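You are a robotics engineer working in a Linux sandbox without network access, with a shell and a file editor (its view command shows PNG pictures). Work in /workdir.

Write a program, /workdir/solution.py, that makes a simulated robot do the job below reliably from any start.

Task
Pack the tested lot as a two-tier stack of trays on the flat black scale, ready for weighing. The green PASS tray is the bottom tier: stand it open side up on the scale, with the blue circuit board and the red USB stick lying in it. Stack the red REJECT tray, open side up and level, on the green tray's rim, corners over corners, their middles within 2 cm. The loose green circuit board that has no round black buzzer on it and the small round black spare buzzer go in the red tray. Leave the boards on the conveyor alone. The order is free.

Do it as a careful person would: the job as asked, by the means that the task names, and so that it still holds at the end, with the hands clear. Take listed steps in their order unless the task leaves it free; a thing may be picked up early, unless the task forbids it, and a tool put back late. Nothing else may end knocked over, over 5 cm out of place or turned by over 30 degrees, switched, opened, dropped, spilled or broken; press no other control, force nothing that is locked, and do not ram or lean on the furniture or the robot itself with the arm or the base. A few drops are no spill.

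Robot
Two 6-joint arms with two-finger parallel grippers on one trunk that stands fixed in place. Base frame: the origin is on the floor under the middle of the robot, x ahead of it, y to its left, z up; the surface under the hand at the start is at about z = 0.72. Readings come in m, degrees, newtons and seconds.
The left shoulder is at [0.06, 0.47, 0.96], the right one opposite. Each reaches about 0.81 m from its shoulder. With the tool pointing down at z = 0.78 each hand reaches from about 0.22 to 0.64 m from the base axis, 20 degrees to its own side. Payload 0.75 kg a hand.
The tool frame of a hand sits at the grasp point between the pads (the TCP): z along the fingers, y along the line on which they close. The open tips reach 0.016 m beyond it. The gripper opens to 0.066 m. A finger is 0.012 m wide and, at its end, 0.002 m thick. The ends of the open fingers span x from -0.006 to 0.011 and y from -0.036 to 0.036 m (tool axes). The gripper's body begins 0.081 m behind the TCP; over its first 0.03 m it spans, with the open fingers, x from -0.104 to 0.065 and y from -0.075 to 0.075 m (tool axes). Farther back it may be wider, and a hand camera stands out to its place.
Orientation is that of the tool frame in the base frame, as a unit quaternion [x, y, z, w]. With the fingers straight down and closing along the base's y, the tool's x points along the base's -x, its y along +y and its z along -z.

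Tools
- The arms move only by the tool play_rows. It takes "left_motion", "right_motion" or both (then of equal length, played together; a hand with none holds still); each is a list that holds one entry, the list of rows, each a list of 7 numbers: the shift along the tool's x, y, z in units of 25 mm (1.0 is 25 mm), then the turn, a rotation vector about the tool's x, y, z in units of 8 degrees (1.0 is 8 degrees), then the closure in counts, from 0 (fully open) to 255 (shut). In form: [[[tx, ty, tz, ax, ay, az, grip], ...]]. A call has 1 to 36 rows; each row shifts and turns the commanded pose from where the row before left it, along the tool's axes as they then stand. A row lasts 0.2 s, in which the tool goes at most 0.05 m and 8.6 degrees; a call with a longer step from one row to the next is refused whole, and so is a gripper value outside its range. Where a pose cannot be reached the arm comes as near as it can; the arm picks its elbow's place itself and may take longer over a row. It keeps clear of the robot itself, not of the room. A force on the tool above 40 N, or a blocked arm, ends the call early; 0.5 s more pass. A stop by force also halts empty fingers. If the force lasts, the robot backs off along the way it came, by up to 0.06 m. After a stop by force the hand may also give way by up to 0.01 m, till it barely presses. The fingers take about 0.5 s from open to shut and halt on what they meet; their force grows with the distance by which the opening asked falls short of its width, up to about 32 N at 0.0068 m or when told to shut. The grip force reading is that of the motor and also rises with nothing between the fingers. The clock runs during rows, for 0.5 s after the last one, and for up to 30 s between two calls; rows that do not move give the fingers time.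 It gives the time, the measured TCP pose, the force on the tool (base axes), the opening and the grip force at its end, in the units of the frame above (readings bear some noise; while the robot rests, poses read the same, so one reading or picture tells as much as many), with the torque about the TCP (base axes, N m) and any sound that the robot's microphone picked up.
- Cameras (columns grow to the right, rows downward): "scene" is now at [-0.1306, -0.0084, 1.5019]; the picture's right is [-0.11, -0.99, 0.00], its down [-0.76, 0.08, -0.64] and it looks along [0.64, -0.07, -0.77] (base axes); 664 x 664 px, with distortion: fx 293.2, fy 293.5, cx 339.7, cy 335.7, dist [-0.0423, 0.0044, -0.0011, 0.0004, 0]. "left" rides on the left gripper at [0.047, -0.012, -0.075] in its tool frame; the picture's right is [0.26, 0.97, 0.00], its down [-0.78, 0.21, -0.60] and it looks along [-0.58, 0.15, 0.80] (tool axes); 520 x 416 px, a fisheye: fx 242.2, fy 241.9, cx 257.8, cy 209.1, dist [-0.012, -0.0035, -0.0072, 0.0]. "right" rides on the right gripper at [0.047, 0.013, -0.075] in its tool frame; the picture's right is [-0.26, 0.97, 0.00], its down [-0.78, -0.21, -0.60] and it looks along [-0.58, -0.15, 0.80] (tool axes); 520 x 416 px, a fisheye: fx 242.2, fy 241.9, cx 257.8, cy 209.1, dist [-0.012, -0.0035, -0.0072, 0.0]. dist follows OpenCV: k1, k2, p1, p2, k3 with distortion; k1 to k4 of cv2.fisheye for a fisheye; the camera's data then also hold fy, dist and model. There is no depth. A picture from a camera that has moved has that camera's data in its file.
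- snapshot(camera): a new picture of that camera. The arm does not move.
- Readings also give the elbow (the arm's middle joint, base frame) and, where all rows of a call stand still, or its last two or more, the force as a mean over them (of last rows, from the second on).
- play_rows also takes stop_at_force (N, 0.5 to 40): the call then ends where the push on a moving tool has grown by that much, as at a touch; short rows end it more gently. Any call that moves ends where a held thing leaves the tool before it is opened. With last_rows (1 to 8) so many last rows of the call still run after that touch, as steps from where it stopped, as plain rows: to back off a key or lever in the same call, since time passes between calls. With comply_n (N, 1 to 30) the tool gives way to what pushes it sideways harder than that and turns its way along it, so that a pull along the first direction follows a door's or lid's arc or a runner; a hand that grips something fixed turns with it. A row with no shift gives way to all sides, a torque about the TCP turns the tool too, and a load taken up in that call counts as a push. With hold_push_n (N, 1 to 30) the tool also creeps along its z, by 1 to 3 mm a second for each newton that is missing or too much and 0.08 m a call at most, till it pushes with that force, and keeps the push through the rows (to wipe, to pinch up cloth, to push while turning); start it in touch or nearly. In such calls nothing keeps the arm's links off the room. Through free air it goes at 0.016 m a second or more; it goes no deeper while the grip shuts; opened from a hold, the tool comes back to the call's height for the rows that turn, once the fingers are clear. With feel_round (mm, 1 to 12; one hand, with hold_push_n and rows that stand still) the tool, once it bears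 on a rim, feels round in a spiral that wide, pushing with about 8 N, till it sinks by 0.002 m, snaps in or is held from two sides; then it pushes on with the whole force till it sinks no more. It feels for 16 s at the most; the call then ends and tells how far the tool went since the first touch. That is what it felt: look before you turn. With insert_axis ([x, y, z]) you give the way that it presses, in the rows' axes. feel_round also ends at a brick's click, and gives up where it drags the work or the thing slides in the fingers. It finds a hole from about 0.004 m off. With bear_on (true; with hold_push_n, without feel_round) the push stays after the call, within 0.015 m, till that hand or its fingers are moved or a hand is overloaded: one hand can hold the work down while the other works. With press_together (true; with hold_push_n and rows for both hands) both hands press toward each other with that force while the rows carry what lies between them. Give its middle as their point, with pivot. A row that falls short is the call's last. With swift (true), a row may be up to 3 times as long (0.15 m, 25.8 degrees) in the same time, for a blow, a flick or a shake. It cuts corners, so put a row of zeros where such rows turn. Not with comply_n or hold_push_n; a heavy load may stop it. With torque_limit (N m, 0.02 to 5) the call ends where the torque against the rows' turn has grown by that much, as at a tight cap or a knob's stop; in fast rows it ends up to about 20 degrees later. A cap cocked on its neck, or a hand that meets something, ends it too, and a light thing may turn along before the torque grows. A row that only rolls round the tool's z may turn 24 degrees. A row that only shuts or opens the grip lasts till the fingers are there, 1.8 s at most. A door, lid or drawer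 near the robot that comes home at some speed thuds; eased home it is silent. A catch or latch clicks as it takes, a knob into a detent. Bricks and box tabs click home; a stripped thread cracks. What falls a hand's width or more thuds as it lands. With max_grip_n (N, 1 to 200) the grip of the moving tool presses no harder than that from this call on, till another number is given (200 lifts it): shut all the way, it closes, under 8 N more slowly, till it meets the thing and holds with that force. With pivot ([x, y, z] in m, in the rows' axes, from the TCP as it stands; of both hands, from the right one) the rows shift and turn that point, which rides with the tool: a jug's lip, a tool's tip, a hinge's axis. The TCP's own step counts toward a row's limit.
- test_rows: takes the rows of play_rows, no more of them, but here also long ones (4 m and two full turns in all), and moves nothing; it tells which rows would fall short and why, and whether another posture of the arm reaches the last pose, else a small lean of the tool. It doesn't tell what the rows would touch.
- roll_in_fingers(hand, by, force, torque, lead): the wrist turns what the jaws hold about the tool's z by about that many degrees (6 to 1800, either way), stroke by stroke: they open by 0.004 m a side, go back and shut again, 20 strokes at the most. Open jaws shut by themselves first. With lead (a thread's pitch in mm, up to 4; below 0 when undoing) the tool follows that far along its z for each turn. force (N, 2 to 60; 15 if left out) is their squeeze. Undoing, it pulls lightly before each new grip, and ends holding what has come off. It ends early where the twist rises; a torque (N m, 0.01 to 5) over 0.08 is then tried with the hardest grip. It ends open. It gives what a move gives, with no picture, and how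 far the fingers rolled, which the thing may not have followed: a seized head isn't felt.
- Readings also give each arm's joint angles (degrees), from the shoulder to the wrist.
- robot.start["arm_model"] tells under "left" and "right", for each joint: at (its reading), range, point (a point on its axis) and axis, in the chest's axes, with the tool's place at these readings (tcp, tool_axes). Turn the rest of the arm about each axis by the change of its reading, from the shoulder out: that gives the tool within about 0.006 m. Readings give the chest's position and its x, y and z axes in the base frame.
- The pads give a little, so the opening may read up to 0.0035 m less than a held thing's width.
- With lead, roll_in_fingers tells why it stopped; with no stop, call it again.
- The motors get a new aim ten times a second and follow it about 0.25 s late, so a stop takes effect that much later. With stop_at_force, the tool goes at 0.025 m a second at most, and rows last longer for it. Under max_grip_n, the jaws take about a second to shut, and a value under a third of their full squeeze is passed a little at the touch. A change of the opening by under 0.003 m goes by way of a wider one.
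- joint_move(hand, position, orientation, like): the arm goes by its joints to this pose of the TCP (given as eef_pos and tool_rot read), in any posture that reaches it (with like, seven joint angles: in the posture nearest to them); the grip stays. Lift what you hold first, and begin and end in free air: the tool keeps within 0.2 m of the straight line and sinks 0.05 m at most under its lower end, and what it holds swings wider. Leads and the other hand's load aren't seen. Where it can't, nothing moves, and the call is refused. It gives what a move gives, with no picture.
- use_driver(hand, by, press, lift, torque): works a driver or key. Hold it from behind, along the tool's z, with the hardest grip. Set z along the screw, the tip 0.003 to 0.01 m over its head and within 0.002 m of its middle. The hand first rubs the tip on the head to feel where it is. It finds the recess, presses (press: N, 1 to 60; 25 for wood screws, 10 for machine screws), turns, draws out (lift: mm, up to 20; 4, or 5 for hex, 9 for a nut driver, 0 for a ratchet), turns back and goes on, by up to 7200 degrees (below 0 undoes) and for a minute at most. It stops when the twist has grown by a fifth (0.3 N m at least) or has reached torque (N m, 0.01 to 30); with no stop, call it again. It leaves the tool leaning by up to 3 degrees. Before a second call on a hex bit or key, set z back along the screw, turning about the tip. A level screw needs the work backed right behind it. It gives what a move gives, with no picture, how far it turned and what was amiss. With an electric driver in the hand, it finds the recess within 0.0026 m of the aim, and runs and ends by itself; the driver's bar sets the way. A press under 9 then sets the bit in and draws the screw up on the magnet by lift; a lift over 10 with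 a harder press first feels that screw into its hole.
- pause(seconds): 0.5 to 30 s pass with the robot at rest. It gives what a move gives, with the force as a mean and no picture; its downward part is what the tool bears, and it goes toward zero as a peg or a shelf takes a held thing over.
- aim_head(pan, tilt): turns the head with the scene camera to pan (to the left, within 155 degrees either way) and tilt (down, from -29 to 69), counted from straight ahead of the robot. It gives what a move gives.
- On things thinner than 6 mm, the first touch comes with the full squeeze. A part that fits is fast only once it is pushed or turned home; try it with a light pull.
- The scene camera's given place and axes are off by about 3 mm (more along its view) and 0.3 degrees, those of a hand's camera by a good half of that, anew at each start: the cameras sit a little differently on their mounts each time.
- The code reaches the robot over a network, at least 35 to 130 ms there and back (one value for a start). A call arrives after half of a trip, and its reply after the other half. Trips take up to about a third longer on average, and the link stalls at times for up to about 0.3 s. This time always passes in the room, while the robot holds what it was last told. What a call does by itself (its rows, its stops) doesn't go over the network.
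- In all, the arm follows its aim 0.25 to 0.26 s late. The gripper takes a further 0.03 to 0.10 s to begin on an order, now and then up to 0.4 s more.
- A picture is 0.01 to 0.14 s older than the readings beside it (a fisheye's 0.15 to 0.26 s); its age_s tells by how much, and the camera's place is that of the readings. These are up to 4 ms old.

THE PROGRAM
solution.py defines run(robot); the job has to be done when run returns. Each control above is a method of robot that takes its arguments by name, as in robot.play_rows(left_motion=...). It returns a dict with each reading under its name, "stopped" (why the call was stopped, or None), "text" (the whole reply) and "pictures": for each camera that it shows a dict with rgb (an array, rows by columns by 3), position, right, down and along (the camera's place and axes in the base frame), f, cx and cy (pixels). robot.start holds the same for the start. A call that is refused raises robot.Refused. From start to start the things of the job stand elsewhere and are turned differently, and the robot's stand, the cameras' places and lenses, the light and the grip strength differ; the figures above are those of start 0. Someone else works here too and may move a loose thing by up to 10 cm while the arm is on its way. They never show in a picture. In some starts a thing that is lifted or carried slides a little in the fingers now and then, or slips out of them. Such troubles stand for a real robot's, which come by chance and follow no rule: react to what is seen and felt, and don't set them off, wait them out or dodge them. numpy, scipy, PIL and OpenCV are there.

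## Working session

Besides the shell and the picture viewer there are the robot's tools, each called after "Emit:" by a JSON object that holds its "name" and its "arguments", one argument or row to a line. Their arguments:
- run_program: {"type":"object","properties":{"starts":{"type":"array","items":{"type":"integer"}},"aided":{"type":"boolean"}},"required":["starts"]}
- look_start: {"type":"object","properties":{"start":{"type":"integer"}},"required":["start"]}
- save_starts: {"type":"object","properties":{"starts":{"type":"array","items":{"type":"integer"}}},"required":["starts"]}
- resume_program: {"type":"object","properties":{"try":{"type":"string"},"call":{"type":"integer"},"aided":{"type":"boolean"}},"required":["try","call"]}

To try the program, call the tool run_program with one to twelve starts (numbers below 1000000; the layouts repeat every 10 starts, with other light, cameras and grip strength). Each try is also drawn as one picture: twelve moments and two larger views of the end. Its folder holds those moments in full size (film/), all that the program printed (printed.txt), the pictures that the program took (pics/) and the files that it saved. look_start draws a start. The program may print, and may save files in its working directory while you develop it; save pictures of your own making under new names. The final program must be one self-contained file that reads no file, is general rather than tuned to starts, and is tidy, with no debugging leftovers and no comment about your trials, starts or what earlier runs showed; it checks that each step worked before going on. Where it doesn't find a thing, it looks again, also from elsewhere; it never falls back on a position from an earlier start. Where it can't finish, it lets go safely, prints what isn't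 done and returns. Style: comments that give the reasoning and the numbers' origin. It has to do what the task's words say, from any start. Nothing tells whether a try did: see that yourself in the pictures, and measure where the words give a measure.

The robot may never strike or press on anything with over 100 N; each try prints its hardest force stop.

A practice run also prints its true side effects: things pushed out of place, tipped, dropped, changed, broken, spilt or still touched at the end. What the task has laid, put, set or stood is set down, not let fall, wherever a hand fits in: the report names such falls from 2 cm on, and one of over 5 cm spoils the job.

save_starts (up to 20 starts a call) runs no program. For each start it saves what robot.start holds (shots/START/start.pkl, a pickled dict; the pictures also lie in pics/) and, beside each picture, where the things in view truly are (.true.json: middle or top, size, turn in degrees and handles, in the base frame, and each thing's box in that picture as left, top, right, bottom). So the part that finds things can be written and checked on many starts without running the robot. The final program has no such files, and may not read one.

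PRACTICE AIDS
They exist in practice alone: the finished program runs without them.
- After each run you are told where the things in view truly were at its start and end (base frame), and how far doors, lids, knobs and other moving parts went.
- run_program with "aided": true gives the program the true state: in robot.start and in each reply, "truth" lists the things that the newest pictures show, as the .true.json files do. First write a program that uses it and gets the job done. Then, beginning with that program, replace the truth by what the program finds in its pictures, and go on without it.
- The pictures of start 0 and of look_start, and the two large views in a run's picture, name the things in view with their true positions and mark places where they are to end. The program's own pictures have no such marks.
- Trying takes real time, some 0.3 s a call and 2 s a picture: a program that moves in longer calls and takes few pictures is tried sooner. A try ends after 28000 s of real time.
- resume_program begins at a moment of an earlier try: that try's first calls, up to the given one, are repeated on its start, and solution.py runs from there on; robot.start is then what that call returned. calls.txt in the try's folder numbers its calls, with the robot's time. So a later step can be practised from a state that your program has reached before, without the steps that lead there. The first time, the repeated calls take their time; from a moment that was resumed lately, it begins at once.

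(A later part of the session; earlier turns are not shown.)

```bash
cd /workdir && cat src/p7_job.py
```

```text
# ---------------------------------------------------------------- the job

# Out of the scene camera's view of the bench and of the other arm's way, inside the guard at the right.
PARKED = {"left": pose((0.30, 0.44, 0.99), down(np.pi)), "right": pose((0.30, -0.37, 0.99), down(np.pi))}
TRAVEL_Z = 0.87  # the finger tips clear the stack, which ends at 0.808 m, by 45 mm
TRIES = 6        # for one thing; the whole job may meet four times as many troubles


class Job:
    def __init__(self, robot):
        self.robot, self.bench = robot, Bench()
        self.arms = [Arm(robot, "left"), Arm(robot, "right")]
        self.gain = white_balance(robot.start["pictures"]["scene"])
        self.plan = None  # of the step in hand
        self.load = None  # the same, while the fingers hold its thing
        self.failed = []  # for each trouble so far, the plan of its step or None

    def other(self, arm):
        return self.arms[arm is self.arms[0]]

    def travel(self, arm, goal):
        """Take the empty hand to goal: up, across over everything on the bench, and down."""
        if arm.hand[2, 3] < TRAVEL_Z - 10 * MM:
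            arm.move(arm.within_reach(raised(arm.hand, TRAVEL_Z - arm.hand[2, 3])))
        arm.grip = 0
        if goal[2, 3] < TRAVEL_Z:
            arm.swing(arm.within_reach(raised(goal, TRAVEL_Z - goal[2, 3])))
            arm.move(goal)
        else:
            arm.swing(goal)

    def park(self, arm):
        if np.abs(minus(arm.hand, PARKED[arm.side])[:3]).max() > 30 * MM:
            self.travel(arm, PARKED[arm.side])

    def survey(self):
        for arm in self.arms:
            self.park(arm)
        self.bench.survey(View(self.robot.snapshot(camera="scene")["pictures"]["scene"], self.gain))

    def seek(self, thing):
        """Look for a thing with the hands' cameras: where it last was, then all over the bench.
        The places lie closer together than the 0.26 m that one look searches."""
        bench = self.bench
        aims = [] if thing.pose is None else [thing.pose[:3, 3]]
        for aim in aims + [np.array([x, y, TABLE]) for y in (-0.12, 0.12, -0.33, 0.34) for x in (0.36, 0.5)]:
            arm = self.arms[bool(aim[1] < 0)]
            self.park(self.other(arm))
            eyes = [aim + (-back, 0, 0.25) for back in (0.02, 0.08, 0.14)]
            with contextlib.suppress(Trouble):  # then it looks from where it is
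                self.travel(arm, vantage(bench, arm, eyes, aim, aim + box((-0.1, -0.12, 0), (0.1, 0.12, 0))))
            fit = bench.sight(arm.view(), thing, aim)
            if fit is not None and fit.share > 0.7:  # it may be anywhere, so the match has to be good
                break
        else:
            thing.put(None)
            thing.astray = False
            raise Trouble("the %s is nowhere to be seen" % thing.name)
        T = fit.pose if thing.aslant else levelled(fit.pose, bench.floor(thing, arm.hand[:3, 3], fit.pose[:3, 3]))
        thing.put(thing.turned_like(T, thing.pose))
        home = bench.homes.get(thing)
        if thing in bench.parts and home.pose is not None and home.covers(T[:3, 3]):
            with contextlib.suppress(Trouble):  # if it does not lie in there well, it is picked up again
                self.check(arm, home, arm.hand, thing)
        self.park(arm)
        # A sheen on an outline can pass for a slant, but what has nothing to lean on lies flat.
        if thing.aslant and bench.lies_free(thing):
            thing.put(levelled(thing.pose, TABLE))
            thing.astray = False
            self.survey()

    def give_up_on(self, thing, why):
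        if thing in self.bench.parts:
            self.bench.misses.append((thing, thing.pose))
        raise Trouble(why)

    def look(self, arm, thing, view=None):
        if not self.bench.see(arm, thing, view or arm.view()):
            self.give_up_on(thing, "the %s is not where it was seen" % thing.name)

    def choose(self, thing):
        self.plan = make_plan(self.bench, self.arms, thing, self.failed)
        if self.plan is None:
            self.give_up_on(thing, "no arm can take the %s to the %s" % (thing.name, self.bench.homes[thing].name))
        return self.plan

    def check(self, arm, tray, like, *more):
        """Look into a tray, with the hand turned much as in the pose like, so that the correction
        it gives holds there. From 0.2 m right above, all four walls show between the fingers."""
        middle = apply(tray.pose, (0, 0, 20 * MM))
        near = arm.chain.shoulder - middle
        near *= (1, 1, 0) / np.linalg.norm(near[:2])
        eyes = [middle + near * shift + (0, 0, 0.2) for shift in (0, 0.03, 0.06)]
        rim = apply(raised(tray.pose, tray.size[2]), tray.rim[0])
        self.travel(arm, vantage(self.bench, arm, eyes, middle, rim, like=like))
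        self.contents(arm, tray, *more)

    def contents(self, arm, tray, *more):
        """See that the tray stands where it should, with all that it should hold so far, and more."""
        view = arm.view()
        self.look(arm, tray, view)
        if tray.astray:
            return
        for thing in self.bench.parts:
            if (thing in more or thing.holder is tray) and not self.bench.lies_in(arm, thing, view):
                raise Trouble("the %s does not lie in the %s" % (thing.name, tray.name))

    def leeway(self, plan, height):
        """The room that the hand has at a height over its grip, with the fingers wide open."""
        T = raised(plan.thing.pose @ plan.grip, height)
        return self.bench.room(plan.thing).clearance(plan.arm.balls(T, plan.arm.q, FULL_GAP)[:-4])

    def cramped(self, plan):
        """Whether a part lies beside something tall, like the conveyor's front plate or the stack,
        which a wide open finger could come down on or behind."""
        return plan.thing in self.bench.parts and self.leeway(plan, LOOK_HEIGHT) < LEVEL_ERROR

    def stoop(self, plan):
        """Go as low over the grip as the fingers can, best wide open, for a last look: the lower,
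        the less an error in the hand's tilt matters."""
        arm, goal = plan.arm, plan.thing.pose @ plan.grip
        heights = [z * MM for z in (35, 50, 70) if self.leeway(plan, z * MM) > 6 * MM]
        if self.cramped(plan) or not heights:
            arm.set_gap(plan.opening)
            arm.move(raised(goal, arm.hand[2, 3] - goal[2, 3] - 5 * MM))  # lined up, it goes straight down
            arm.move(raised(goal, 45 * MM), 12 * MM)
        else:
            arm.move(raised(goal, heights[0]))

    def approach(self, thing):
        """Close in on a thing till two looks in a row show it at one place, the last from just
        over it: someone may move it while the hand is on its way. Gives the plan that fits there."""
        bench, used = self.bench, None
        plan = self.choose(thing)
        for _ in range(TRIES):
            arm, planned = plan.arm, thing.pose
            if used not in (None, arm):
                self.park(used)
            if isinstance(thing, Tray):
                self.check(arm, thing, thing.pose @ plan.grip)
            else:
                if used is not arm:
                    self.check(arm, plan.home, plan.target @ plan.grip)
                height = 125 * MM if self.cramped(plan) else LOOK_HEIGHT  # 30 mm over that plate
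                self.travel(arm, raised(thing.pose @ plan.grip, height))
                self.look(arm, thing)
            used = arm
            goal = thing.pose @ plan.grip
            # A plan seeks 15 mm of room, so it holds for a thing that lies that far from where it was thought.
            if (apart(thing.pose, planned) > 15 * MM or plan.opening not in thing.openings
                    or awkwardness(arm, goal, plan.opening, bench.room(thing), LOOK_HEIGHT)[1] is None
                    or not way(bench, plan, thing.pose, plan.target, None)):
                plan = self.choose(thing)
                continue
            if isinstance(thing, Tray):
                self.travel(arm, raised(goal, 70 * MM))
            self.stoop(plan)
            T = bench.refit(arm.view(), thing, thing.pose)
            if T is not None and apart(T, thing.pose) < 14 * MM:
                thing.put(T if tilt_of(thing.pose) > 1 * DEG else levelled(T))
                return plan
        raise Trouble("the %s does not lie still" % thing.name)

    def straddle(self, plan):
        """With the open finger tips down, see that the buzzer stands between the pads' middles, and
        aim anew till it does. They are 12 mm wide (given), and their edges would squeeze it out."""
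        arm, thing, aim = plan.arm, plan.thing, np.zeros(3)
        for _ in range(TRIES):
            view, middle = arm.view(), levelled(plan.held)
            aim[:2] -= 0.5 * (middle - thing.pose)[:2, 3]  # half of the arm's own miss, as a part of it is chance
            T = self.bench.refit(view, thing, middle)
            if T is None:
                break
            # It is too small for a picture to tell its distance well, but the touch has told that.
            off, sight = (T - middle)[:3, 3], (T - view.place)[:3, 3]
            off -= sight * off[2] / sight[2]
            thing.put(pose(off) @ middle)
            if (np.abs(off @ arm.hand[:3, :2]) < (2.5 * MM, 5 * MM)).all():
                return
            goal = pose(aim) @ thing.pose @ plan.grip
            arm.move(raised(goal, 30 * MM))
            arm.touch_down(goal, 14 * MM)
        raise Trouble("the fingers do not get round the buzzer")

    def pick(self, thing):
        """Grip a thing. The parts are so flat that the finger tips first feel for what they lie on."""
        plan = self.approach(thing)
        arm, goal = plan.arm, thing.pose @ plan.grip
        arm.set_gap(plan.opening)
        if isinstance(thing, Tray):
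            arm.move(raised(goal, 26 * MM))  # the tips are just over the rim
            arm.move(goal, 8 * MM, free=False)
        else:
            arm.touch_down(goal, 14 * MM, beyond=not thing.aslant)  # what leans would give way unfelt
        if arm.hand[2, 3] - goal[2, 3] > 16 * MM:  # more than the hand's height can be wrong
            raise Trouble("the fingers came down on top of the %s" % thing.name)
        if isinstance(thing, Buzzer):
            self.straddle(plan)
        self.load = plan
        arm.set_gap(0, thing.squeeze)
        if thing.squeeze < FULL_SQUEEZE and arm.gap > thing.thickness[1]:
            arm.set_gap(0, 2 * thing.squeeze)  # the tips rub on the bench, which can halt a gentle squeeze
        if not thing.thickness[0] < arm.gap < thing.thickness[1]:
            self.load = None
            raise Trouble("the fingers missed the %s" % thing.name)
        plan.grip = inv(thing.pose) @ arm.hand
        return plan

    def carry(self, plan, end):
        """Take what is held to over the pose end."""
        path = way(self.bench, plan, plan.held, end, plan.arm.q)
        if path is None:
            raise Trouble("there is no way to carry the %s" % plan.thing.name)
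        plan.arm.trace(path)
        if plan.arm.gap < plan.thing.thickness[0]:
            raise Trouble("the %s slipped out" % plan.thing.name)

    def release(self, arm):
        """Open by 4 mm a side, which keeps the fingers off the walls, and rise over a tray's 35 mm."""
        self.load = None
        arm.set_gap(arm.gap + 8 * MM)
        arm.move(raised(arm.hand, 45 * MM), 10 * MM)

    def lay(self, thing):
        """Put a thing on the scale or in its tray. A part is checked there at once; the green tray
        is checked by the next survey, which sees it together with the scale."""
        bench, plan = self.bench, self.pick(thing)
        arm, home = plan.arm, plan.home
        self.carry(plan, plan.target)

        # One picture shows how the thing now sits in the fingers, and the tray under it.
        view = arm.view()
        held = bench.refit(view, thing, plan.held)
        if held is not None:
            plan.grip = inv(held) @ arm.hand
        if home is not bench.scale:
            view.blockers.append((plan.held, Solid(thing.corners, 8 * MM)))
            T = bench.refit(view, home, home.pose)
            if T is None:  # the tray has been moved; all of it shows from higher up
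                arm.move(raised(arm.hand, 60 * MM))
                self.look(arm, home)
                self.carry(plan, plan.target)
            else:
                home.put(levelled(T, home.pose[2, 3]), home.holder)

        # Line up 15 mm over the rim, and go down in stages: each one trims the arm's lag for the next.
        goal = plan.target @ plan.grip
        arm.move(raised(goal, home.size[2] - plan.spot[2, 3] + thing.sag + 15 * MM))
        arm.move(raised(goal, 24 * MM), 12 * MM)
        if arm.touch_down(goal, 12 * MM) > 16 * MM:
            raise Trouble("something is in the way of the %s" % thing.name)
        thing.put(plan.target)
        thing.astray = thing.fallen = False
        self.release(arm)

        if home is not bench.scale:
            twist = arm.twist
            self.check(arm, home, plan.target @ plan.grip, thing)
            # The check takes the tray for level, so a top tier that has tipped shows as a jump in
            # the hand's correction. With one side down in the green tray it would lean by 11 degrees.
            if home is bench.red and tilt_of(pose(R=arm.twist @ twist.T)) > 4 * DEG:
                home.lose()
                raise Trouble("the red tray has tipped")

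    def post(self, plan, watcher):
        """A pose from which the free hand's camera looks down on both rims, clear of the other hand.
        An outline is fitted best from inside its walls, so the first choice is 8 mm inside the near one."""
        arm, green, final = plan.arm, plan.home, plan.target @ plan.grip
        middle, side = green.pose[:3, 3], np.sign(watcher.chain.shoulder[1])
        rims = np.vstack([apply(raised(green.pose, z), green.rim[0]) for z in (35 * MM, 100 * MM)])
        beside = np.vstack([arm.balls(raised(final, z), arm.q, 20 * MM)[:-4] for z in (0, 30 * MM, 60 * MM)])
        eyes = [middle + (0, side * y, z) for y in (0.072, 0.12) for z in (0.28, 0.24)]
        return vantage(self.bench, watcher, eyes, middle + (0, 0, 50 * MM), rims, beside=beside)

    def watch(self, plan, watcher):
        """The watching camera's view, without the hand that holds the red tray."""
        arm, view = plan.arm, watcher.view()
        body = Solid(box((-0.104, -0.075, -0.25), (0.065, 0.075, -0.081)), 8 * MM)  # the gripper's (given)
        view.blockers += [(arm.hand, solid) for solid in finger_solids(arm.gap, 10 * MM) + [body]]
        return view

    def offset(self, plan, watcher, guess):
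        """How far the watching camera sees the red tray from its place; this corrects the grip too.
        That camera has not moved since it saw the green tray, so its own error cancels. The height
        matters here, so three walls or more have to fit."""
        T = self.bench.refit(self.watch(plan, watcher), plan.thing, guess, least=0.85)
        if T is None:
            raise Trouble("the red tray is not to be seen over the green one")
        plan.grip = inv(T) @ plan.arm.hand
        return minus(T, plan.target)

    def lift_off(self, plan, watcher):
        """Lift the red tray off again, and see whether it has dragged the green one along. Held 30 mm
        off towards a corner it shows two walls of that, which are enough as their height is known."""
        arm, green = plan.arm, plan.home
        arm.move(raised(arm.hand, 20 * MM), 8 * MM)
        arm.move(pose((-30 * MM, 30 * MM * np.sign(arm.chain.shoulder[1]), 0)) @ arm.hand, 12 * MM)
        view = self.watch(plan, watcher)
        view.blockers.append((plan.held, Solid(plan.thing.corners, 6 * MM)))
        T = self.bench.refit(view, green, green.pose, SCENE_SIGMA)
        if T is None:
            raise Trouble("the green tray is not to be seen under the red one")
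        green.put(levelled(T, green.pose[2, 3]), green.holder)
        arm.move(raised(plan.target, 20 * MM) @ plan.grip, 12 * MM)

    def stack(self):
        """Set the red tray on the green one's rim, guided by the free hand's camera."""
        bench = self.bench
        green, red, plan = bench.green, bench.red, self.pick(bench.red)
        arm, watcher = plan.arm, self.other(plan.arm)
        if apart(plan.held, green.pose) < 0.14:  # it hides the green tray, so it is taken aside first
            self.carry(plan, pose((0, 0.2 * np.sign(arm.chain.shoulder[1]), 0)) @ plan.target)
            red.put(levelled(plan.held, TABLE))
        self.travel(watcher, self.post(plan, watcher))
        surveyed = green.pose
        self.contents(watcher, green)
        if apart(green.pose, surveyed) > TILTED_ERROR:
            green.put(green.pose)
            raise Trouble("the green tray has been moved on the scale")
        self.carry(plan, plan.target)

        self.offset(plan, watcher, plan.held)
        # The tray stands if two opposite walls of 3 mm bear it. So it is set down, and lifted and
        # aimed anew, till one pair is met within 1.8 mm and the other is about met too. It may hang
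        # 3 degrees aslant in the fingers, so that its middle is still 4 mm up when its end touches.
        aim = np.zeros(6)
        for tries_left in reversed(range(7)):
            for height in (17 * MM, 11 * MM):
                arm.move(raised(plus(plan.target, aim), height) @ plan.grip, 12 * MM)
                self.offset(plan, watcher, plan.held)
            arm.touch_down(plus(plan.target, aim) @ plan.grip, 8 * MM, 2 * MM)
            off = self.offset(plan, watcher, plan.held)
            walls = np.abs(off[:3] @ green.pose[:3, :2]) + abs(off[5]) * green.size[1::-1] / 4
            if not tries_left or (off[2] < 4 * MM and walls.min() < 1.8 * MM and walls.max() < 3.5 * MM):
                break
            aim[:2] -= 0.5 * np.clip(off[:2], -3 * MM, 3 * MM)  # half, as a part of the miss is chance
            self.lift_off(plan, watcher)

        # It counts as stacked only once it is seen to stand by itself, well within the task's 20 mm.
        red.lose(plan.target)
        self.release(arm)
        self.park(arm)
        off = self.offset(plan, watcher, plan.target)
        red.put(plus(plan.target, off))
        if np.abs(off[:3]).max() > 8 * MM or abs(off[5]) > 5 * DEG or tilt_of(red.pose) > 2.5 * DEG:
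            raise Trouble("the red tray does not stand squarely on the green one")
        red.put(levelled(red.pose, plan.target[2, 3]), green)
        red.astray = red.fallen = False

    def recover(self):
        """Set down what is still held, where it came from or else where it is, and free the hands."""
        plan = self.load
        if plan is not None:
            arm, thing = plan.arm, plan.thing
            if arm.gap > thing.thickness[0]:
                self.park(self.other(arm))
                with contextlib.suppress(Trouble):
                    if apart(plan.held, thing.pose) > 10 * MM:
                        self.carry(plan, thing.pose)
                goal = levelled(plan.held, TABLE) @ plan.grip
                with contextlib.suppress(Trouble):
                    arm.touch_down(goal, max(arm.hand[2, 3] - goal[2, 3] - 10 * MM, 0), 4 * MM)
            thing.lose(levelled(plan.held, self.bench.floor_under(thing, plan.held[:3, 3])))
            thing.fallen, self.load = arm.gap <= thing.thickness[0], None
        for arm in self.arms:
            if arm.grip == 255:
                self.release(arm)

    def bring(self, thing):
        """One step of the job."""
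        for needed in (self.bench.homes[thing], thing):
            if needed.pose is None or needed.astray:
                self.seek(needed)
        # A part that was found in its tray stays there, unless it fell in: it is to be set down.
        if thing not in self.bench.todo() and not thing.fallen:
            return
        if thing is self.bench.red:
            self.stack()
        else:
            self.lay(thing)

    def work(self):
        """Do step after step till a survey, with both hands parked, leaves nothing that can be done."""
        self.robot.aim_head(pan=0, tilt=55)  # the middle of the bench, from the head
        for arm in self.arms:
            arm.resync()
        tries = collections.Counter()
        while len(self.failed) < 4 * TRIES:
            self.plan = None
            try:
                self.recover()
                self.survey()
                ready = [t for t in self.bench.todo() if tries[t] < TRIES and self.bench.ready(t)]
                if not ready:
                    return
                # After two tries at a thing the others go first; they may be what hides it.
                thing = min(ready, key=lambda t: tries[t] // 2)
                tries[thing] += 1
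                self.bring(thing)
            except Trouble as trouble:
                print("Trying again, as %s." % trouble)
                self.failed.append(self.plan)
        with contextlib.suppress(Trouble):
            self.recover()
            self.survey()


def run(robot):
    job = Job(robot)
    job.work()
    for thing, home in job.bench.homes.items():
        if thing.holder is not home or thing.fallen:
            where = "on" if isinstance(thing, Tray) else "in"
            print("Not done: setting the %s down %s the %s." % (thing.name, where, home.name))
```

```bash
cd /workdir && sed -n 1200,1212p solution.py; python3 - <<'E'
import glob,cv2,numpy as np,os
rows=[]
for s in ('118333','118444','118000'):
    fs=sorted(glob.glob('runs/071_start%s/pics/*scene.png'%s))[1:]
    o=[]
    for f in fs:
        im=cv2.resize(cv2.imread(f)[270:410,130:490],None,fx=1.1,fy=1.1,interpolation=cv2.INTER_CUBIC)
        cv2.putText(im,s+' '+os.path.basename(f)[:3],(4,14),0,.5,(0,255,255),1); o.append(im)
    while len(o)%4: o.append(o[0]*0)
    rows+=[np.hstack(o[i:i+4]) for i in range(0,len(o),4)]
cv2.imwrite('v/a.png',np.vstack(rows))
E
```

```text
                thing.put(thing.turned_like(levelled(fit.pose), thing.pose), thing.holder)
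            elif thing.pose is not None and thing in self.parts:
                thing.lose()
        if scale.pose is None or green.pose is None or green.astray or (covered and green.holder is scale):
            return
        # Within these bounds the green tray rests firmly on the pan, clear of the tare button.
        off = minus(green.pose, scale.pose @ self.spots(green)[0])
        square = np.linalg.norm(off[:3]) < 12 * MM and abs(wrap(off[5], np.pi)) < 8 * DEG
        green.put(green.pose, scale if square else None)

    def sight(self, view, thing, middle):
        """The best fit of a thing round a point in a hand's view; None if there is none.
        Someone may have moved it by 10 cm (given), and the hand's error comes on top of that."""
```

View /workdir/v/a.png

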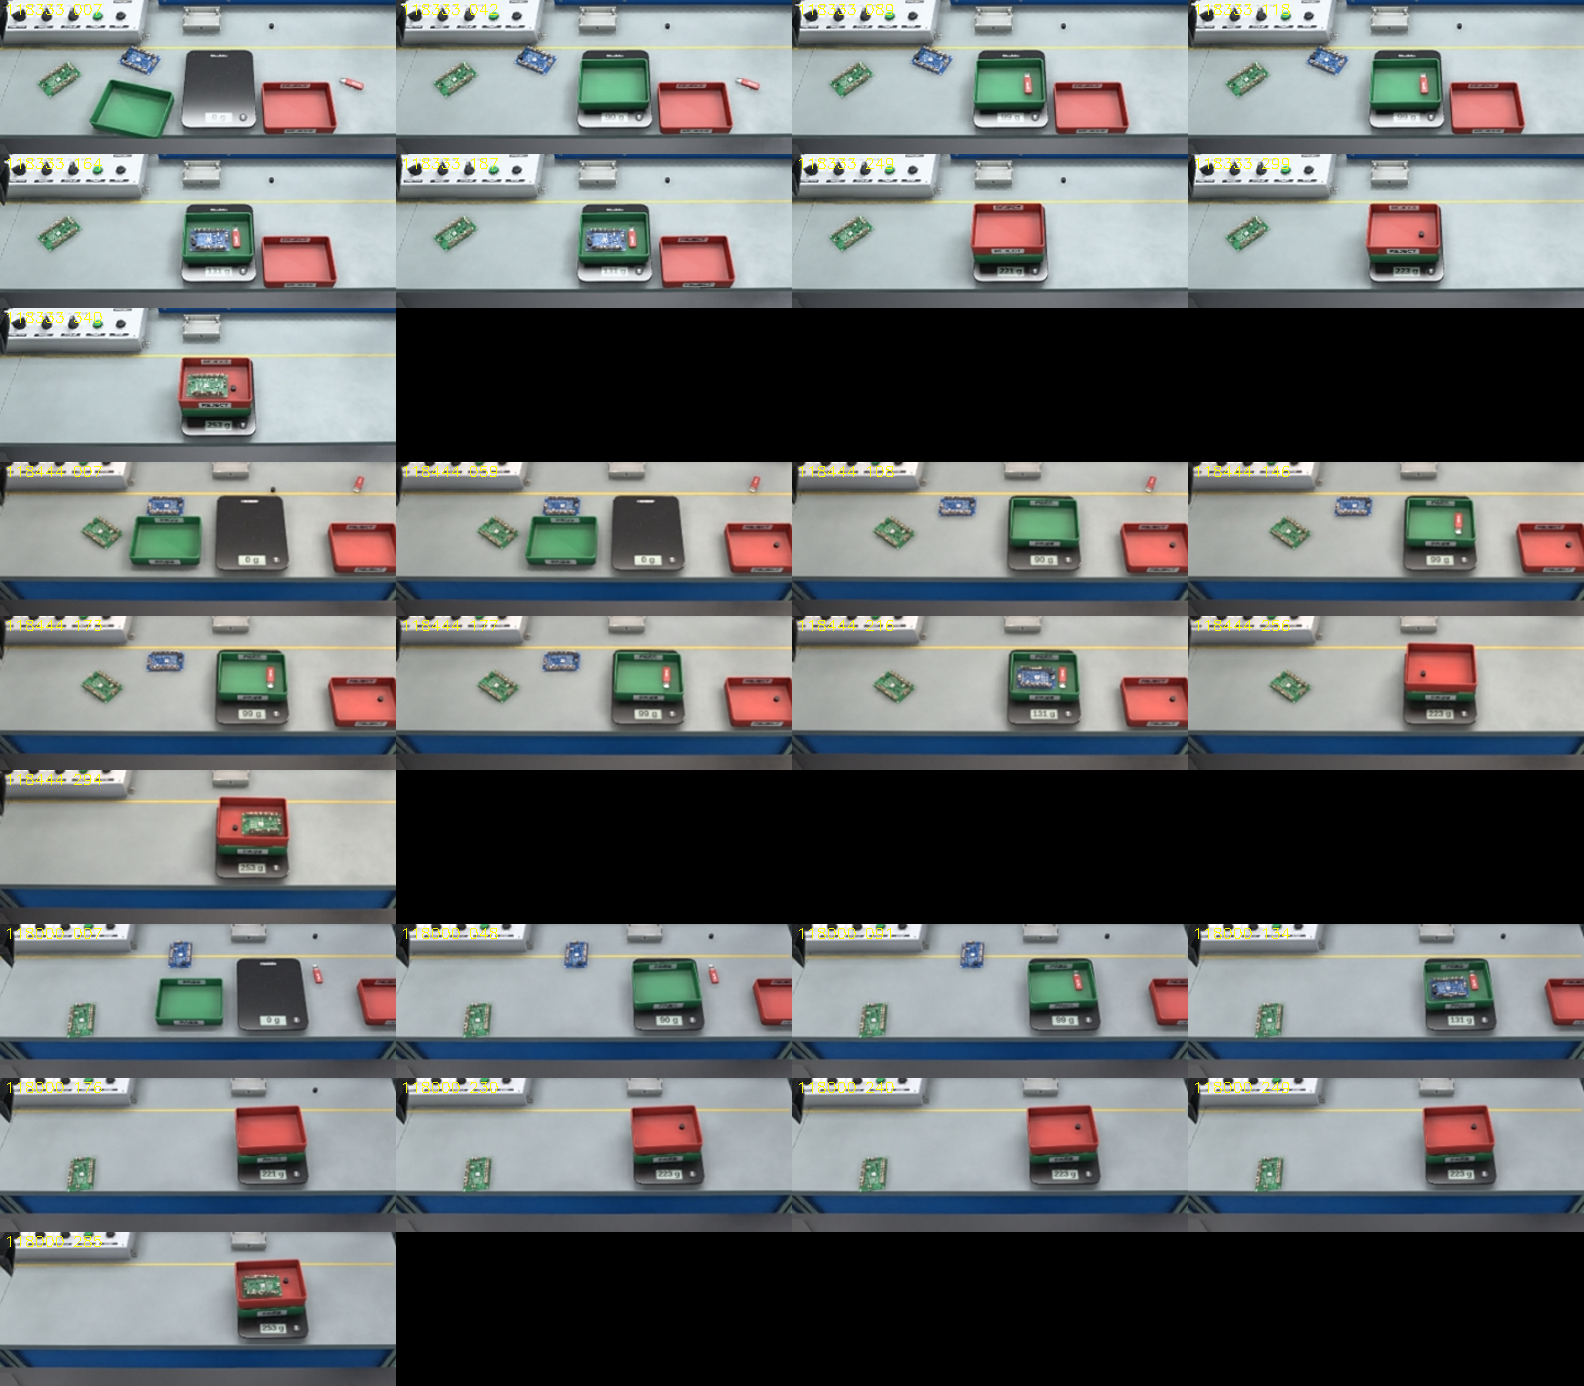

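```bash
cd /workdir && ls runs/071_start118000/pics/*.png | awk -F/ '{print $NF}' | tail -18 | tr '\n' ' '; cat src/p3_vision.py
```

```text
183_right.png 195_right.png 207_right.png 210_right.png 228_right.png 230_scene.png 232_right.png 237_right.png 240_scene.png 242_right.png 245_right.png 249_scene.png 251_left.png 254_left.png 256_left.png 269_left.png 283_left.png 285_scene.png 

# ---------------------------------------------------------------- pictures

# Tints (see View.map) from which on a colour may be, and surely is, what the pixel shows. The
# upper one is about half of what the palest thing of that colour has; grey has 0, give or take
# its grain. Dark is counted from the surroundings, since the light is uneven.
SURELY = {"red": (12, 40), "green": (6, 22), "blue": (8, 30), "dark": (-15, 65)}
COARSE_TURNS = np.arange(0, 180, 15) * DEG
FINE_TURNS = np.array([0, -5, 5, -10, 10, -15, 15]) * DEG
# How far a fit may stray from its guess in x, y, z and about these axes. The scene camera is right
# to 0.3 degrees (given), so there a thing stays level at its height; a hand's camera is off by
# 2 to 6 degrees (given), and a dropped thing may lean any way.
SCENE_SIGMA = np.array([10 * MM, 10 * MM, 0.1 * MM, 0.1 * DEG, 0.1 * DEG, 5 * DEG])
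HAND_SIGMA = np.array([10 * MM, 10 * MM, 6 * MM, 3 * DEG, 3 * DEG, 5 * DEG])
LOOSE_SIGMA = np.array([10 * MM, 10 * MM, 12 * MM, 10 * DEG, 10 * DEG, 8 * DEG])
# Three sides of a finger tip's outline as its camera shows it, in the tool frame, with y counted from its pad.
FINGER_TIP = np.array([((12.8, 6, 0), (8.6, 2.2, 16)), ((8.6, 0, 16), (-1.3, 0, 16)),
                       ((-1.3, 0, 16), (-5.4, 0.8, 0))]) * MM


def finger_solids(gap, margin):
    """The fingers in the tool frame, each a wedge on a block; corners in mm, as their camera shows them."""
    wedge = [(-7, 0, 18), (8, 0, 18), (-7, 3, 18), (8, 3, 18), (21, 5, -39), (21, 23, -39),
             (-28, 7, -58), (-28, 28, -58)]
    block = box((-22, 6, -85), (27, 30, -40))
    return [Solid((np.array(part) * MM + (0, gap / 2, 0)) * (1, side, 1), margin)
            for part in (wedge, block) for side in (-1, 1)]


def white_balance(picture):
    """Gains that make the grey of the bench read 160, so that tints mean the same in every camera and light."""
    pixels = picture["rgb"].reshape(-1, 3).astype(float)
    level = pixels.mean(1)
    grey = (level > 70) & (level < 235) & (np.ptp(pixels, axis=1) < 0.2 * level)
    return 160 / np.median(pixels[grey], axis=0) if grey.sum() > 1000 else np.ones(3)


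class View:
    """One picture with its lens, its place and what stands in its way (pairs of a pose and a Solid)."""

    def __init__(self, picture, gain=None, place=None):
        self.lens = picture
        axes = np.column_stack([picture[k] for k in ("right", "down", "along")])
        self.place = pose(picture["position"], orthonormal(axes)) if place is None else place
        self.blockers = []
        self.rgb = picture["rgb"].astype(np.float32)
        if gain is not None:
            self.rgb *= np.float32(gain)
        self.maps = {}

    def within(self, T):
        """The same view, with places counted in the frame T."""
        view, back = copy.copy(self), inv(T)
        view.place, view.blockers = back @ self.place, [(back @ place, solid) for place, solid in self.blockers]
        return view

    def project(self, points):
        """Pixels of points, by OpenCV's two lens models. Their polynomials fold back far outside
        the picture, so the angle from the axis is capped just beyond the picture's corners."""
        x, y, z = np.moveaxis(apply(inv(self.place), points), -1, 0)
        lens, k = self.lens, self.lens["dist"]
        r = np.hypot(x, y) + 1e-12
        angle = np.arctan2(r, z)
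        if lens["model"] == "fisheye":
            a2 = np.minimum(angle, 1.3) ** 2
            s = angle * (1 + a2 * (k[0] + a2 * (k[1] + a2 * (k[2] + a2 * k[3])))) / r
            u, v = x * s, y * s
        else:
            s = np.tan(np.minimum(angle, 1.1)) / r
            a, b = x * s, y * s
            r2 = a * a + b * b
            s = 1 + r2 * (k[0] + r2 * (k[1] + r2 * k[4]))
            u = a * s + 2 * k[2] * a * b + k[3] * (r2 + 2 * a * a)
            v = b * s + k[2] * (r2 + 2 * b * b) + 2 * k[3] * a * b
        return np.stack([lens["f"] * u + lens["cx"], lens["fy"] * v + lens["cy"]], -1)

    def shows(self, points):
        """Which points lie in the picture, outside a fisheye's dark corners, and are not hidden."""
        uv = self.project(points)
        h, w = self.rgb.shape[:2]
        ok = (uv > 3).all(-1) & (uv < (w - 4, h - 4)).all(-1)
        if self.lens["model"] == "fisheye":
            ok &= np.linalg.norm(uv - (self.lens["cx"], self.lens["cy"]), axis=-1) < 0.48 * w
        for place, solid in self.blockers:
            back = inv(place)
            ok[ok] = ~solid.hides(apply(back, self.place[:3, 3]), apply(back, points[ok]))
        return ok

    def map(self, colour):
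        """The tint of each pixel: by how much a colour outweighs the others. Dark is taken as a
        logarithm, so that it steps alike in light and in shade, and any colour counts against it."""
        if colour not in self.maps:
            r, g, b = np.moveaxis(self.rgb, -1, 0)
            if colour == "red":
                tint = r - np.maximum(g, b)
            elif colour == "green":
                tint = np.minimum(g - r, 1.3 * (g - b))
            elif colour == "blue":
                tint = b - (r + g) / 2
            else:
                tint = -50 * np.log(self.rgb.max(-1) + 0.7 * np.ptp(self.rgb, axis=-1) + 10)
            self.maps[colour] = tint
        return self.maps[colour]

    def likeness(self, colour, points, seen):
        """How surely, from 0 to 1, a grid of points shows a colour."""
        (low, high), uv = SURELY[colour], self.project(points)
        tint, weight = self.sample(self.map(colour), uv), 1
        if colour == "dark" and seen.any():
            # The lighter third of what is in view is the ground; the red tray's shaded floor is not black.
            tint -= np.percentile(tint[seen], 35)
            weight = np.clip((60 - self.sample(self.map("red"), uv)) / 35, 0, 1)
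        return np.clip((tint - low) / (high - low), 0, 1) * weight

    @staticmethod
    def sample(image, uv):
        uv = uv.astype(np.float32)
        return cv2.remap(image, uv[..., 0], uv[..., 1], cv2.INTER_LINEAR, borderMode=cv2.BORDER_REPLICATE)


def camera_offset(view, gap):
    """How far a hand's camera truly sits from the view's place, which is counted in the tool frame.

    It is off by about 2 mm (given), and that matters between pads of 12 mm. So of all shifts up to
    three times that, the one is taken that lays the outline of the black finger tips on dark edges."""
    sides = np.linspace(FINGER_TIP[:, 0], FINGER_TIP[:, 1], 12, axis=1)[:, 2:-2] + (0, gap / 2, 0)
    sides = np.vstack([sides, sides[:, ::-1] * (1, -1, 1)])
    along = np.diff(view.project(sides[:, [0, -1]]), axis=1)
    inward = along[..., ::-1] * (1, -1) / np.linalg.norm(along, axis=-1, keepdims=True)
    shifts = np.array(list(itertools.product(np.linspace(-6, 6, 31) * MM, repeat=3)))
    uv = view.project(sides - shifts[:, None, None])
    inside, outside = (view.sample(view.map("dark"), (uv + inward * pixels).reshape(len(shifts), -1, 2))
                       for pixels in (1.5, -1.5))
    scores = np.tanh((inside - outside) / SURELY["dark"][1]).mean(1)
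    # Clear edges score 0.5 and more. In front of something black there are none, and the given place has to do.
    return shifts[scores.argmax()] * (scores.max() > 0.25)


def search(view, thing, middle, span, base, cell, yaws):
    """The three likeliest places (score, pose) of a thing that stands level at the height base.

    The picture is laid flat on the thing's plane, where its size is known, and matched with its
    stencil: a place scores by the colour inside, less the colour in the ring and its unevenness."""
    z, eye = base + thing.outline_z.mean(), view.place[:3, 3]
    yaws = yaws[:1] if isinstance(thing, Buzzer) else yaws
    # The ring has to lie beyond the blur, which is about two pixels.
    ring = max(thing.ring, 2.2 * np.linalg.norm(np.r_[middle, z] - eye) / view.lens["f"])
    stencils = [thing.stencil(yaw, eye - np.r_[middle, base], cell, ring) for yaw in yaws]
    n = len(stencils[0][0]) // 2
    xs, ys = (m + cell * np.arange(-k - n, k + n + 1) for m, k in zip(middle, np.ceil(span / cell)))
    grid = np.stack(np.meshgrid(xs, ys, [z], indexing="ij"), -1)[:, :, 0]
    valid = np.float32(view.shows(grid))
    image = view.likeness(thing.colour, grid, valid > 0) * valid
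    shape = [fft.next_fast_len(k, True) for k in valid.shape]
    spectra = fft.rfft2(np.stack([valid, image, image ** 2]), shape)

    def means(mask, layers):
        product = spectra[:layers] * fft.rfft2(mask / mask.sum(), shape).conj()
        return fft.irfft2(product, shape)[:, :len(xs) - 2 * n, :len(ys) - 2 * n]

    scores = []
    for inside, outside in stencils:
        (shown, colour), (free, around, square) = means(inside, 2), means(outside, 3)
        around, square = around / np.maximum(free, 0.05), square / np.maximum(free, 0.05)
        spread = np.sqrt(np.maximum(square - around ** 2, 0))
        # Up to 40 % of the inside may be hidden, as by the fingers, at no loss.
        contrast = colour / np.maximum(shown, 0.6) - around - thing.fussy * spread
        scores.append(contrast * np.minimum(free / thing.bare, 1))
    best, centres, places = np.max(scores, axis=0), grid[n:-n, n:-n, :2], []
    for _ in range(3):
        at = np.unravel_index(best.argmax(), best.shape)
        places.append((best[at], flat(*centres[at], base, yaws[np.argmax([s[at] for s in scores])])))
        best[np.linalg.norm(centres - centres[at], axis=-1) < thing.size[0]] = -1
    return places


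def search_near(view, thing, T, span, yaws=FINE_TURNS):
    """The likeliest place (score, pose) within span of T, in the plane of T."""
    score, step = search(view.within(T), thing, np.zeros(2), np.full(2, span), 0, thing.cell, yaws)[0]
    return score, T @ step


def find_edges(view, thing, T, reach):
    """Search across the visible outline, up to reach pixels, for where the thing's colour ends.
    Gives the outline's points, the ways across it, the pixels found and their weights."""
    eye = apply(inv(T), view.place[:3, 3])
    points, normals = thing.outline(eye)
    seen = view.shows(apply(T, points))
    for part in thing.parts:
        seen &= ~part.hides(eye, points)
    points, normals = points[seen], normals[seen]
    if len(points) < 4:
        return None
    tangents = np.cross((0, 0, 1), normals)
    uv, ahead, out = (view.project(apply(T, points + d * MM)) for d in (0, tangents, normals))
    along = (ahead - uv) / np.linalg.norm(ahead - uv, axis=1, keepdims=True)
    across = along[:, ::-1] * (1, -1)
    across *= np.sign(((out - uv) * across).sum(1, keepdims=True))

    # Profiles in half pixels, averaged over four pixels along the edge against the grain.
    steps = np.arange(-reach - 3, reach + 3.1, 0.5)
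    lines = uv[:, None] + across[:, None] * steps[:, None]
    profile = np.mean([view.sample(view.map(thing.colour), lines + along[:, None] * s)
                       for s in (-1.5, -0.5, 0.5, 1.5)], axis=0)
    # The slope of a Gaussian one pixel wide, scaled to tell the height of a step.
    taps = np.arange(-6, 7)
    kernel = -taps * np.exp(-taps ** 2 / 8.0)
    fall = cv2.filter2D(profile, -1, np.float32(kernel / kernel[:6].sum())[None])[:, 5:-5]
    steps = steps[5:-5]

    # The steepest fall wins, a near one before a far one; a parabola places it between the samples.
    peak = (fall[:, 1:-1] >= fall[:, :-2]) & (fall[:, 1:-1] >= fall[:, 2:])
    best = 1 + np.argmax(peak * fall[:, 1:-1] * (1 - 0.5 * (steps[1:-1] / reach) ** 2), axis=1)
    rows = np.arange(len(points))
    a, b, c = fall[rows, best - 1], fall[rows, best], fall[rows, best + 1]
    offset = steps[best] + 0.25 * np.clip((a - c) / np.minimum(a - 2 * b + c, -1e-6), -1, 1)
    # A fall of 4 is no more than grain; from 12 on it counts in full.
    weight = np.clip((b - 4) / 8, 0, 1) * peak[rows, best - 1]
    return points, across, uv + across * offset[:, None], weight


class Fit:
    """A pose with its standard deviations, and how many of the outline's visible points lie on edges."""

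    def __init__(self, T=None, good=(), spread=None):
        self.pose, self.spread, self.score = T, spread, 0.0
        self.shown, self.count = len(good), int(np.sum(good))
        self.share = self.count / max(self.shown, 1)


def fit_outline(view, thing, guess, sigma):
    """The pose near guess at which the thing's outline lies on the edges of its colour.

    Gauss-Newton with robust weights. The search for edges narrows from the thing's slack to 2.5
    pixels, the width of a blurred edge; a point within half of that lies on its edge."""
    T, prior = guess, np.diag(1 / np.square(sigma))
    pixels = thing.slack * view.lens["f"] / np.linalg.norm(guess[:3, 3] - view.place[:3, 3])
    for reach in np.geomspace(max(pixels, 2.5), 2.5, 5):
        edges = find_edges(view, thing, T, reach)
        if edges is None:
            return Fit()
        points, across, found, weight = edges

        def misfit(U):
            return ((view.project(apply(U, points)) - found) * across).sum(1)

        for scale in np.geomspace(reach / 2, max(reach / 6, 0.5), 4):
            r = misfit(T)
            J = np.column_stack([(misfit(plus(T, d)) - r) / 1e-5 for d in np.eye(6) * 1e-5])
            w = weight / (1 + (r / scale) ** 2) ** 2 / (2 * scale) ** 2
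            H = J.T @ (J * w[:, None]) + prior
            T = plus(T, -np.linalg.solve(H, J.T @ (w * r) + prior @ minus(T, guess)))
    return Fit(T, (np.abs(misfit(T)) < 1.2) & (weight > 0.3), np.sqrt(np.diag(np.linalg.inv(H))))


def propped(view, thing, T):
    """Poses that look much like the level pose T, of a thing that leans with one side on another.
    The tilts are those of a tray or board that rests on the scale's edge or on a rim."""
    sight = view.place[:3, 3] - T[:3, 3]
    for tilt, axis in itertools.product(np.array([12, -12, 28, -28]) * DEG, np.eye(3)[:2]):
        U = T @ pose(R=turn(*axis * tilt))
        yield pose(sight / sight[2] * (T[2, 3] - apply(U, thing.corners)[:, 2].min())) @ U


def find(view, thing, middle, span, base, sigma):
    """Fits of the thing within span of middle, the likeliest first.

    Its last pose and the peaks of a coarse search are each refined; a peak also crosswise, since a
    partly hidden thing matches either way. A fit at the last pose counts half as much again."""
    known = [] if thing.pose is None else [thing.pose if thing.aslant else levelled(thing.pose, base)]
    peaks = search(view, thing, np.array(middle), np.array(span), base, 2 * thing.cell, COARSE_TURNS)
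    guesses = known + [T @ flat(0, 0, 0, yaw) for score, T in peaks if score > 0.03 for yaw in (0, np.pi / 2)]
    if thing.aslant:
        sigma, guesses = LOOSE_SIGMA, guesses[:3] + [U for T in guesses[1:3] for U in propped(view, thing, T)]
    fits = []
    for guess in guesses:
        score, near = search_near(view, thing, guess, 10 * thing.cell)
        fit = max((fit_outline(view, thing, T, sigma) for T in (near, guess)), key=lambda fit: fit.count * fit.share)
        if thing.aslant and fit.share > thing.least:
            score = search_near(view, thing, fit.pose, 0, [0])[0]
        fit.score = score * thing.trust(fit)
        if fit.score > thing.faint and fit.share > thing.least:
            fits.append(fit)
    return sorted(fits, key=lambda fit: -fit.score * (1 + 0.5 * any(apart(fit.pose, K) < 25 * MM for K in known)))
```

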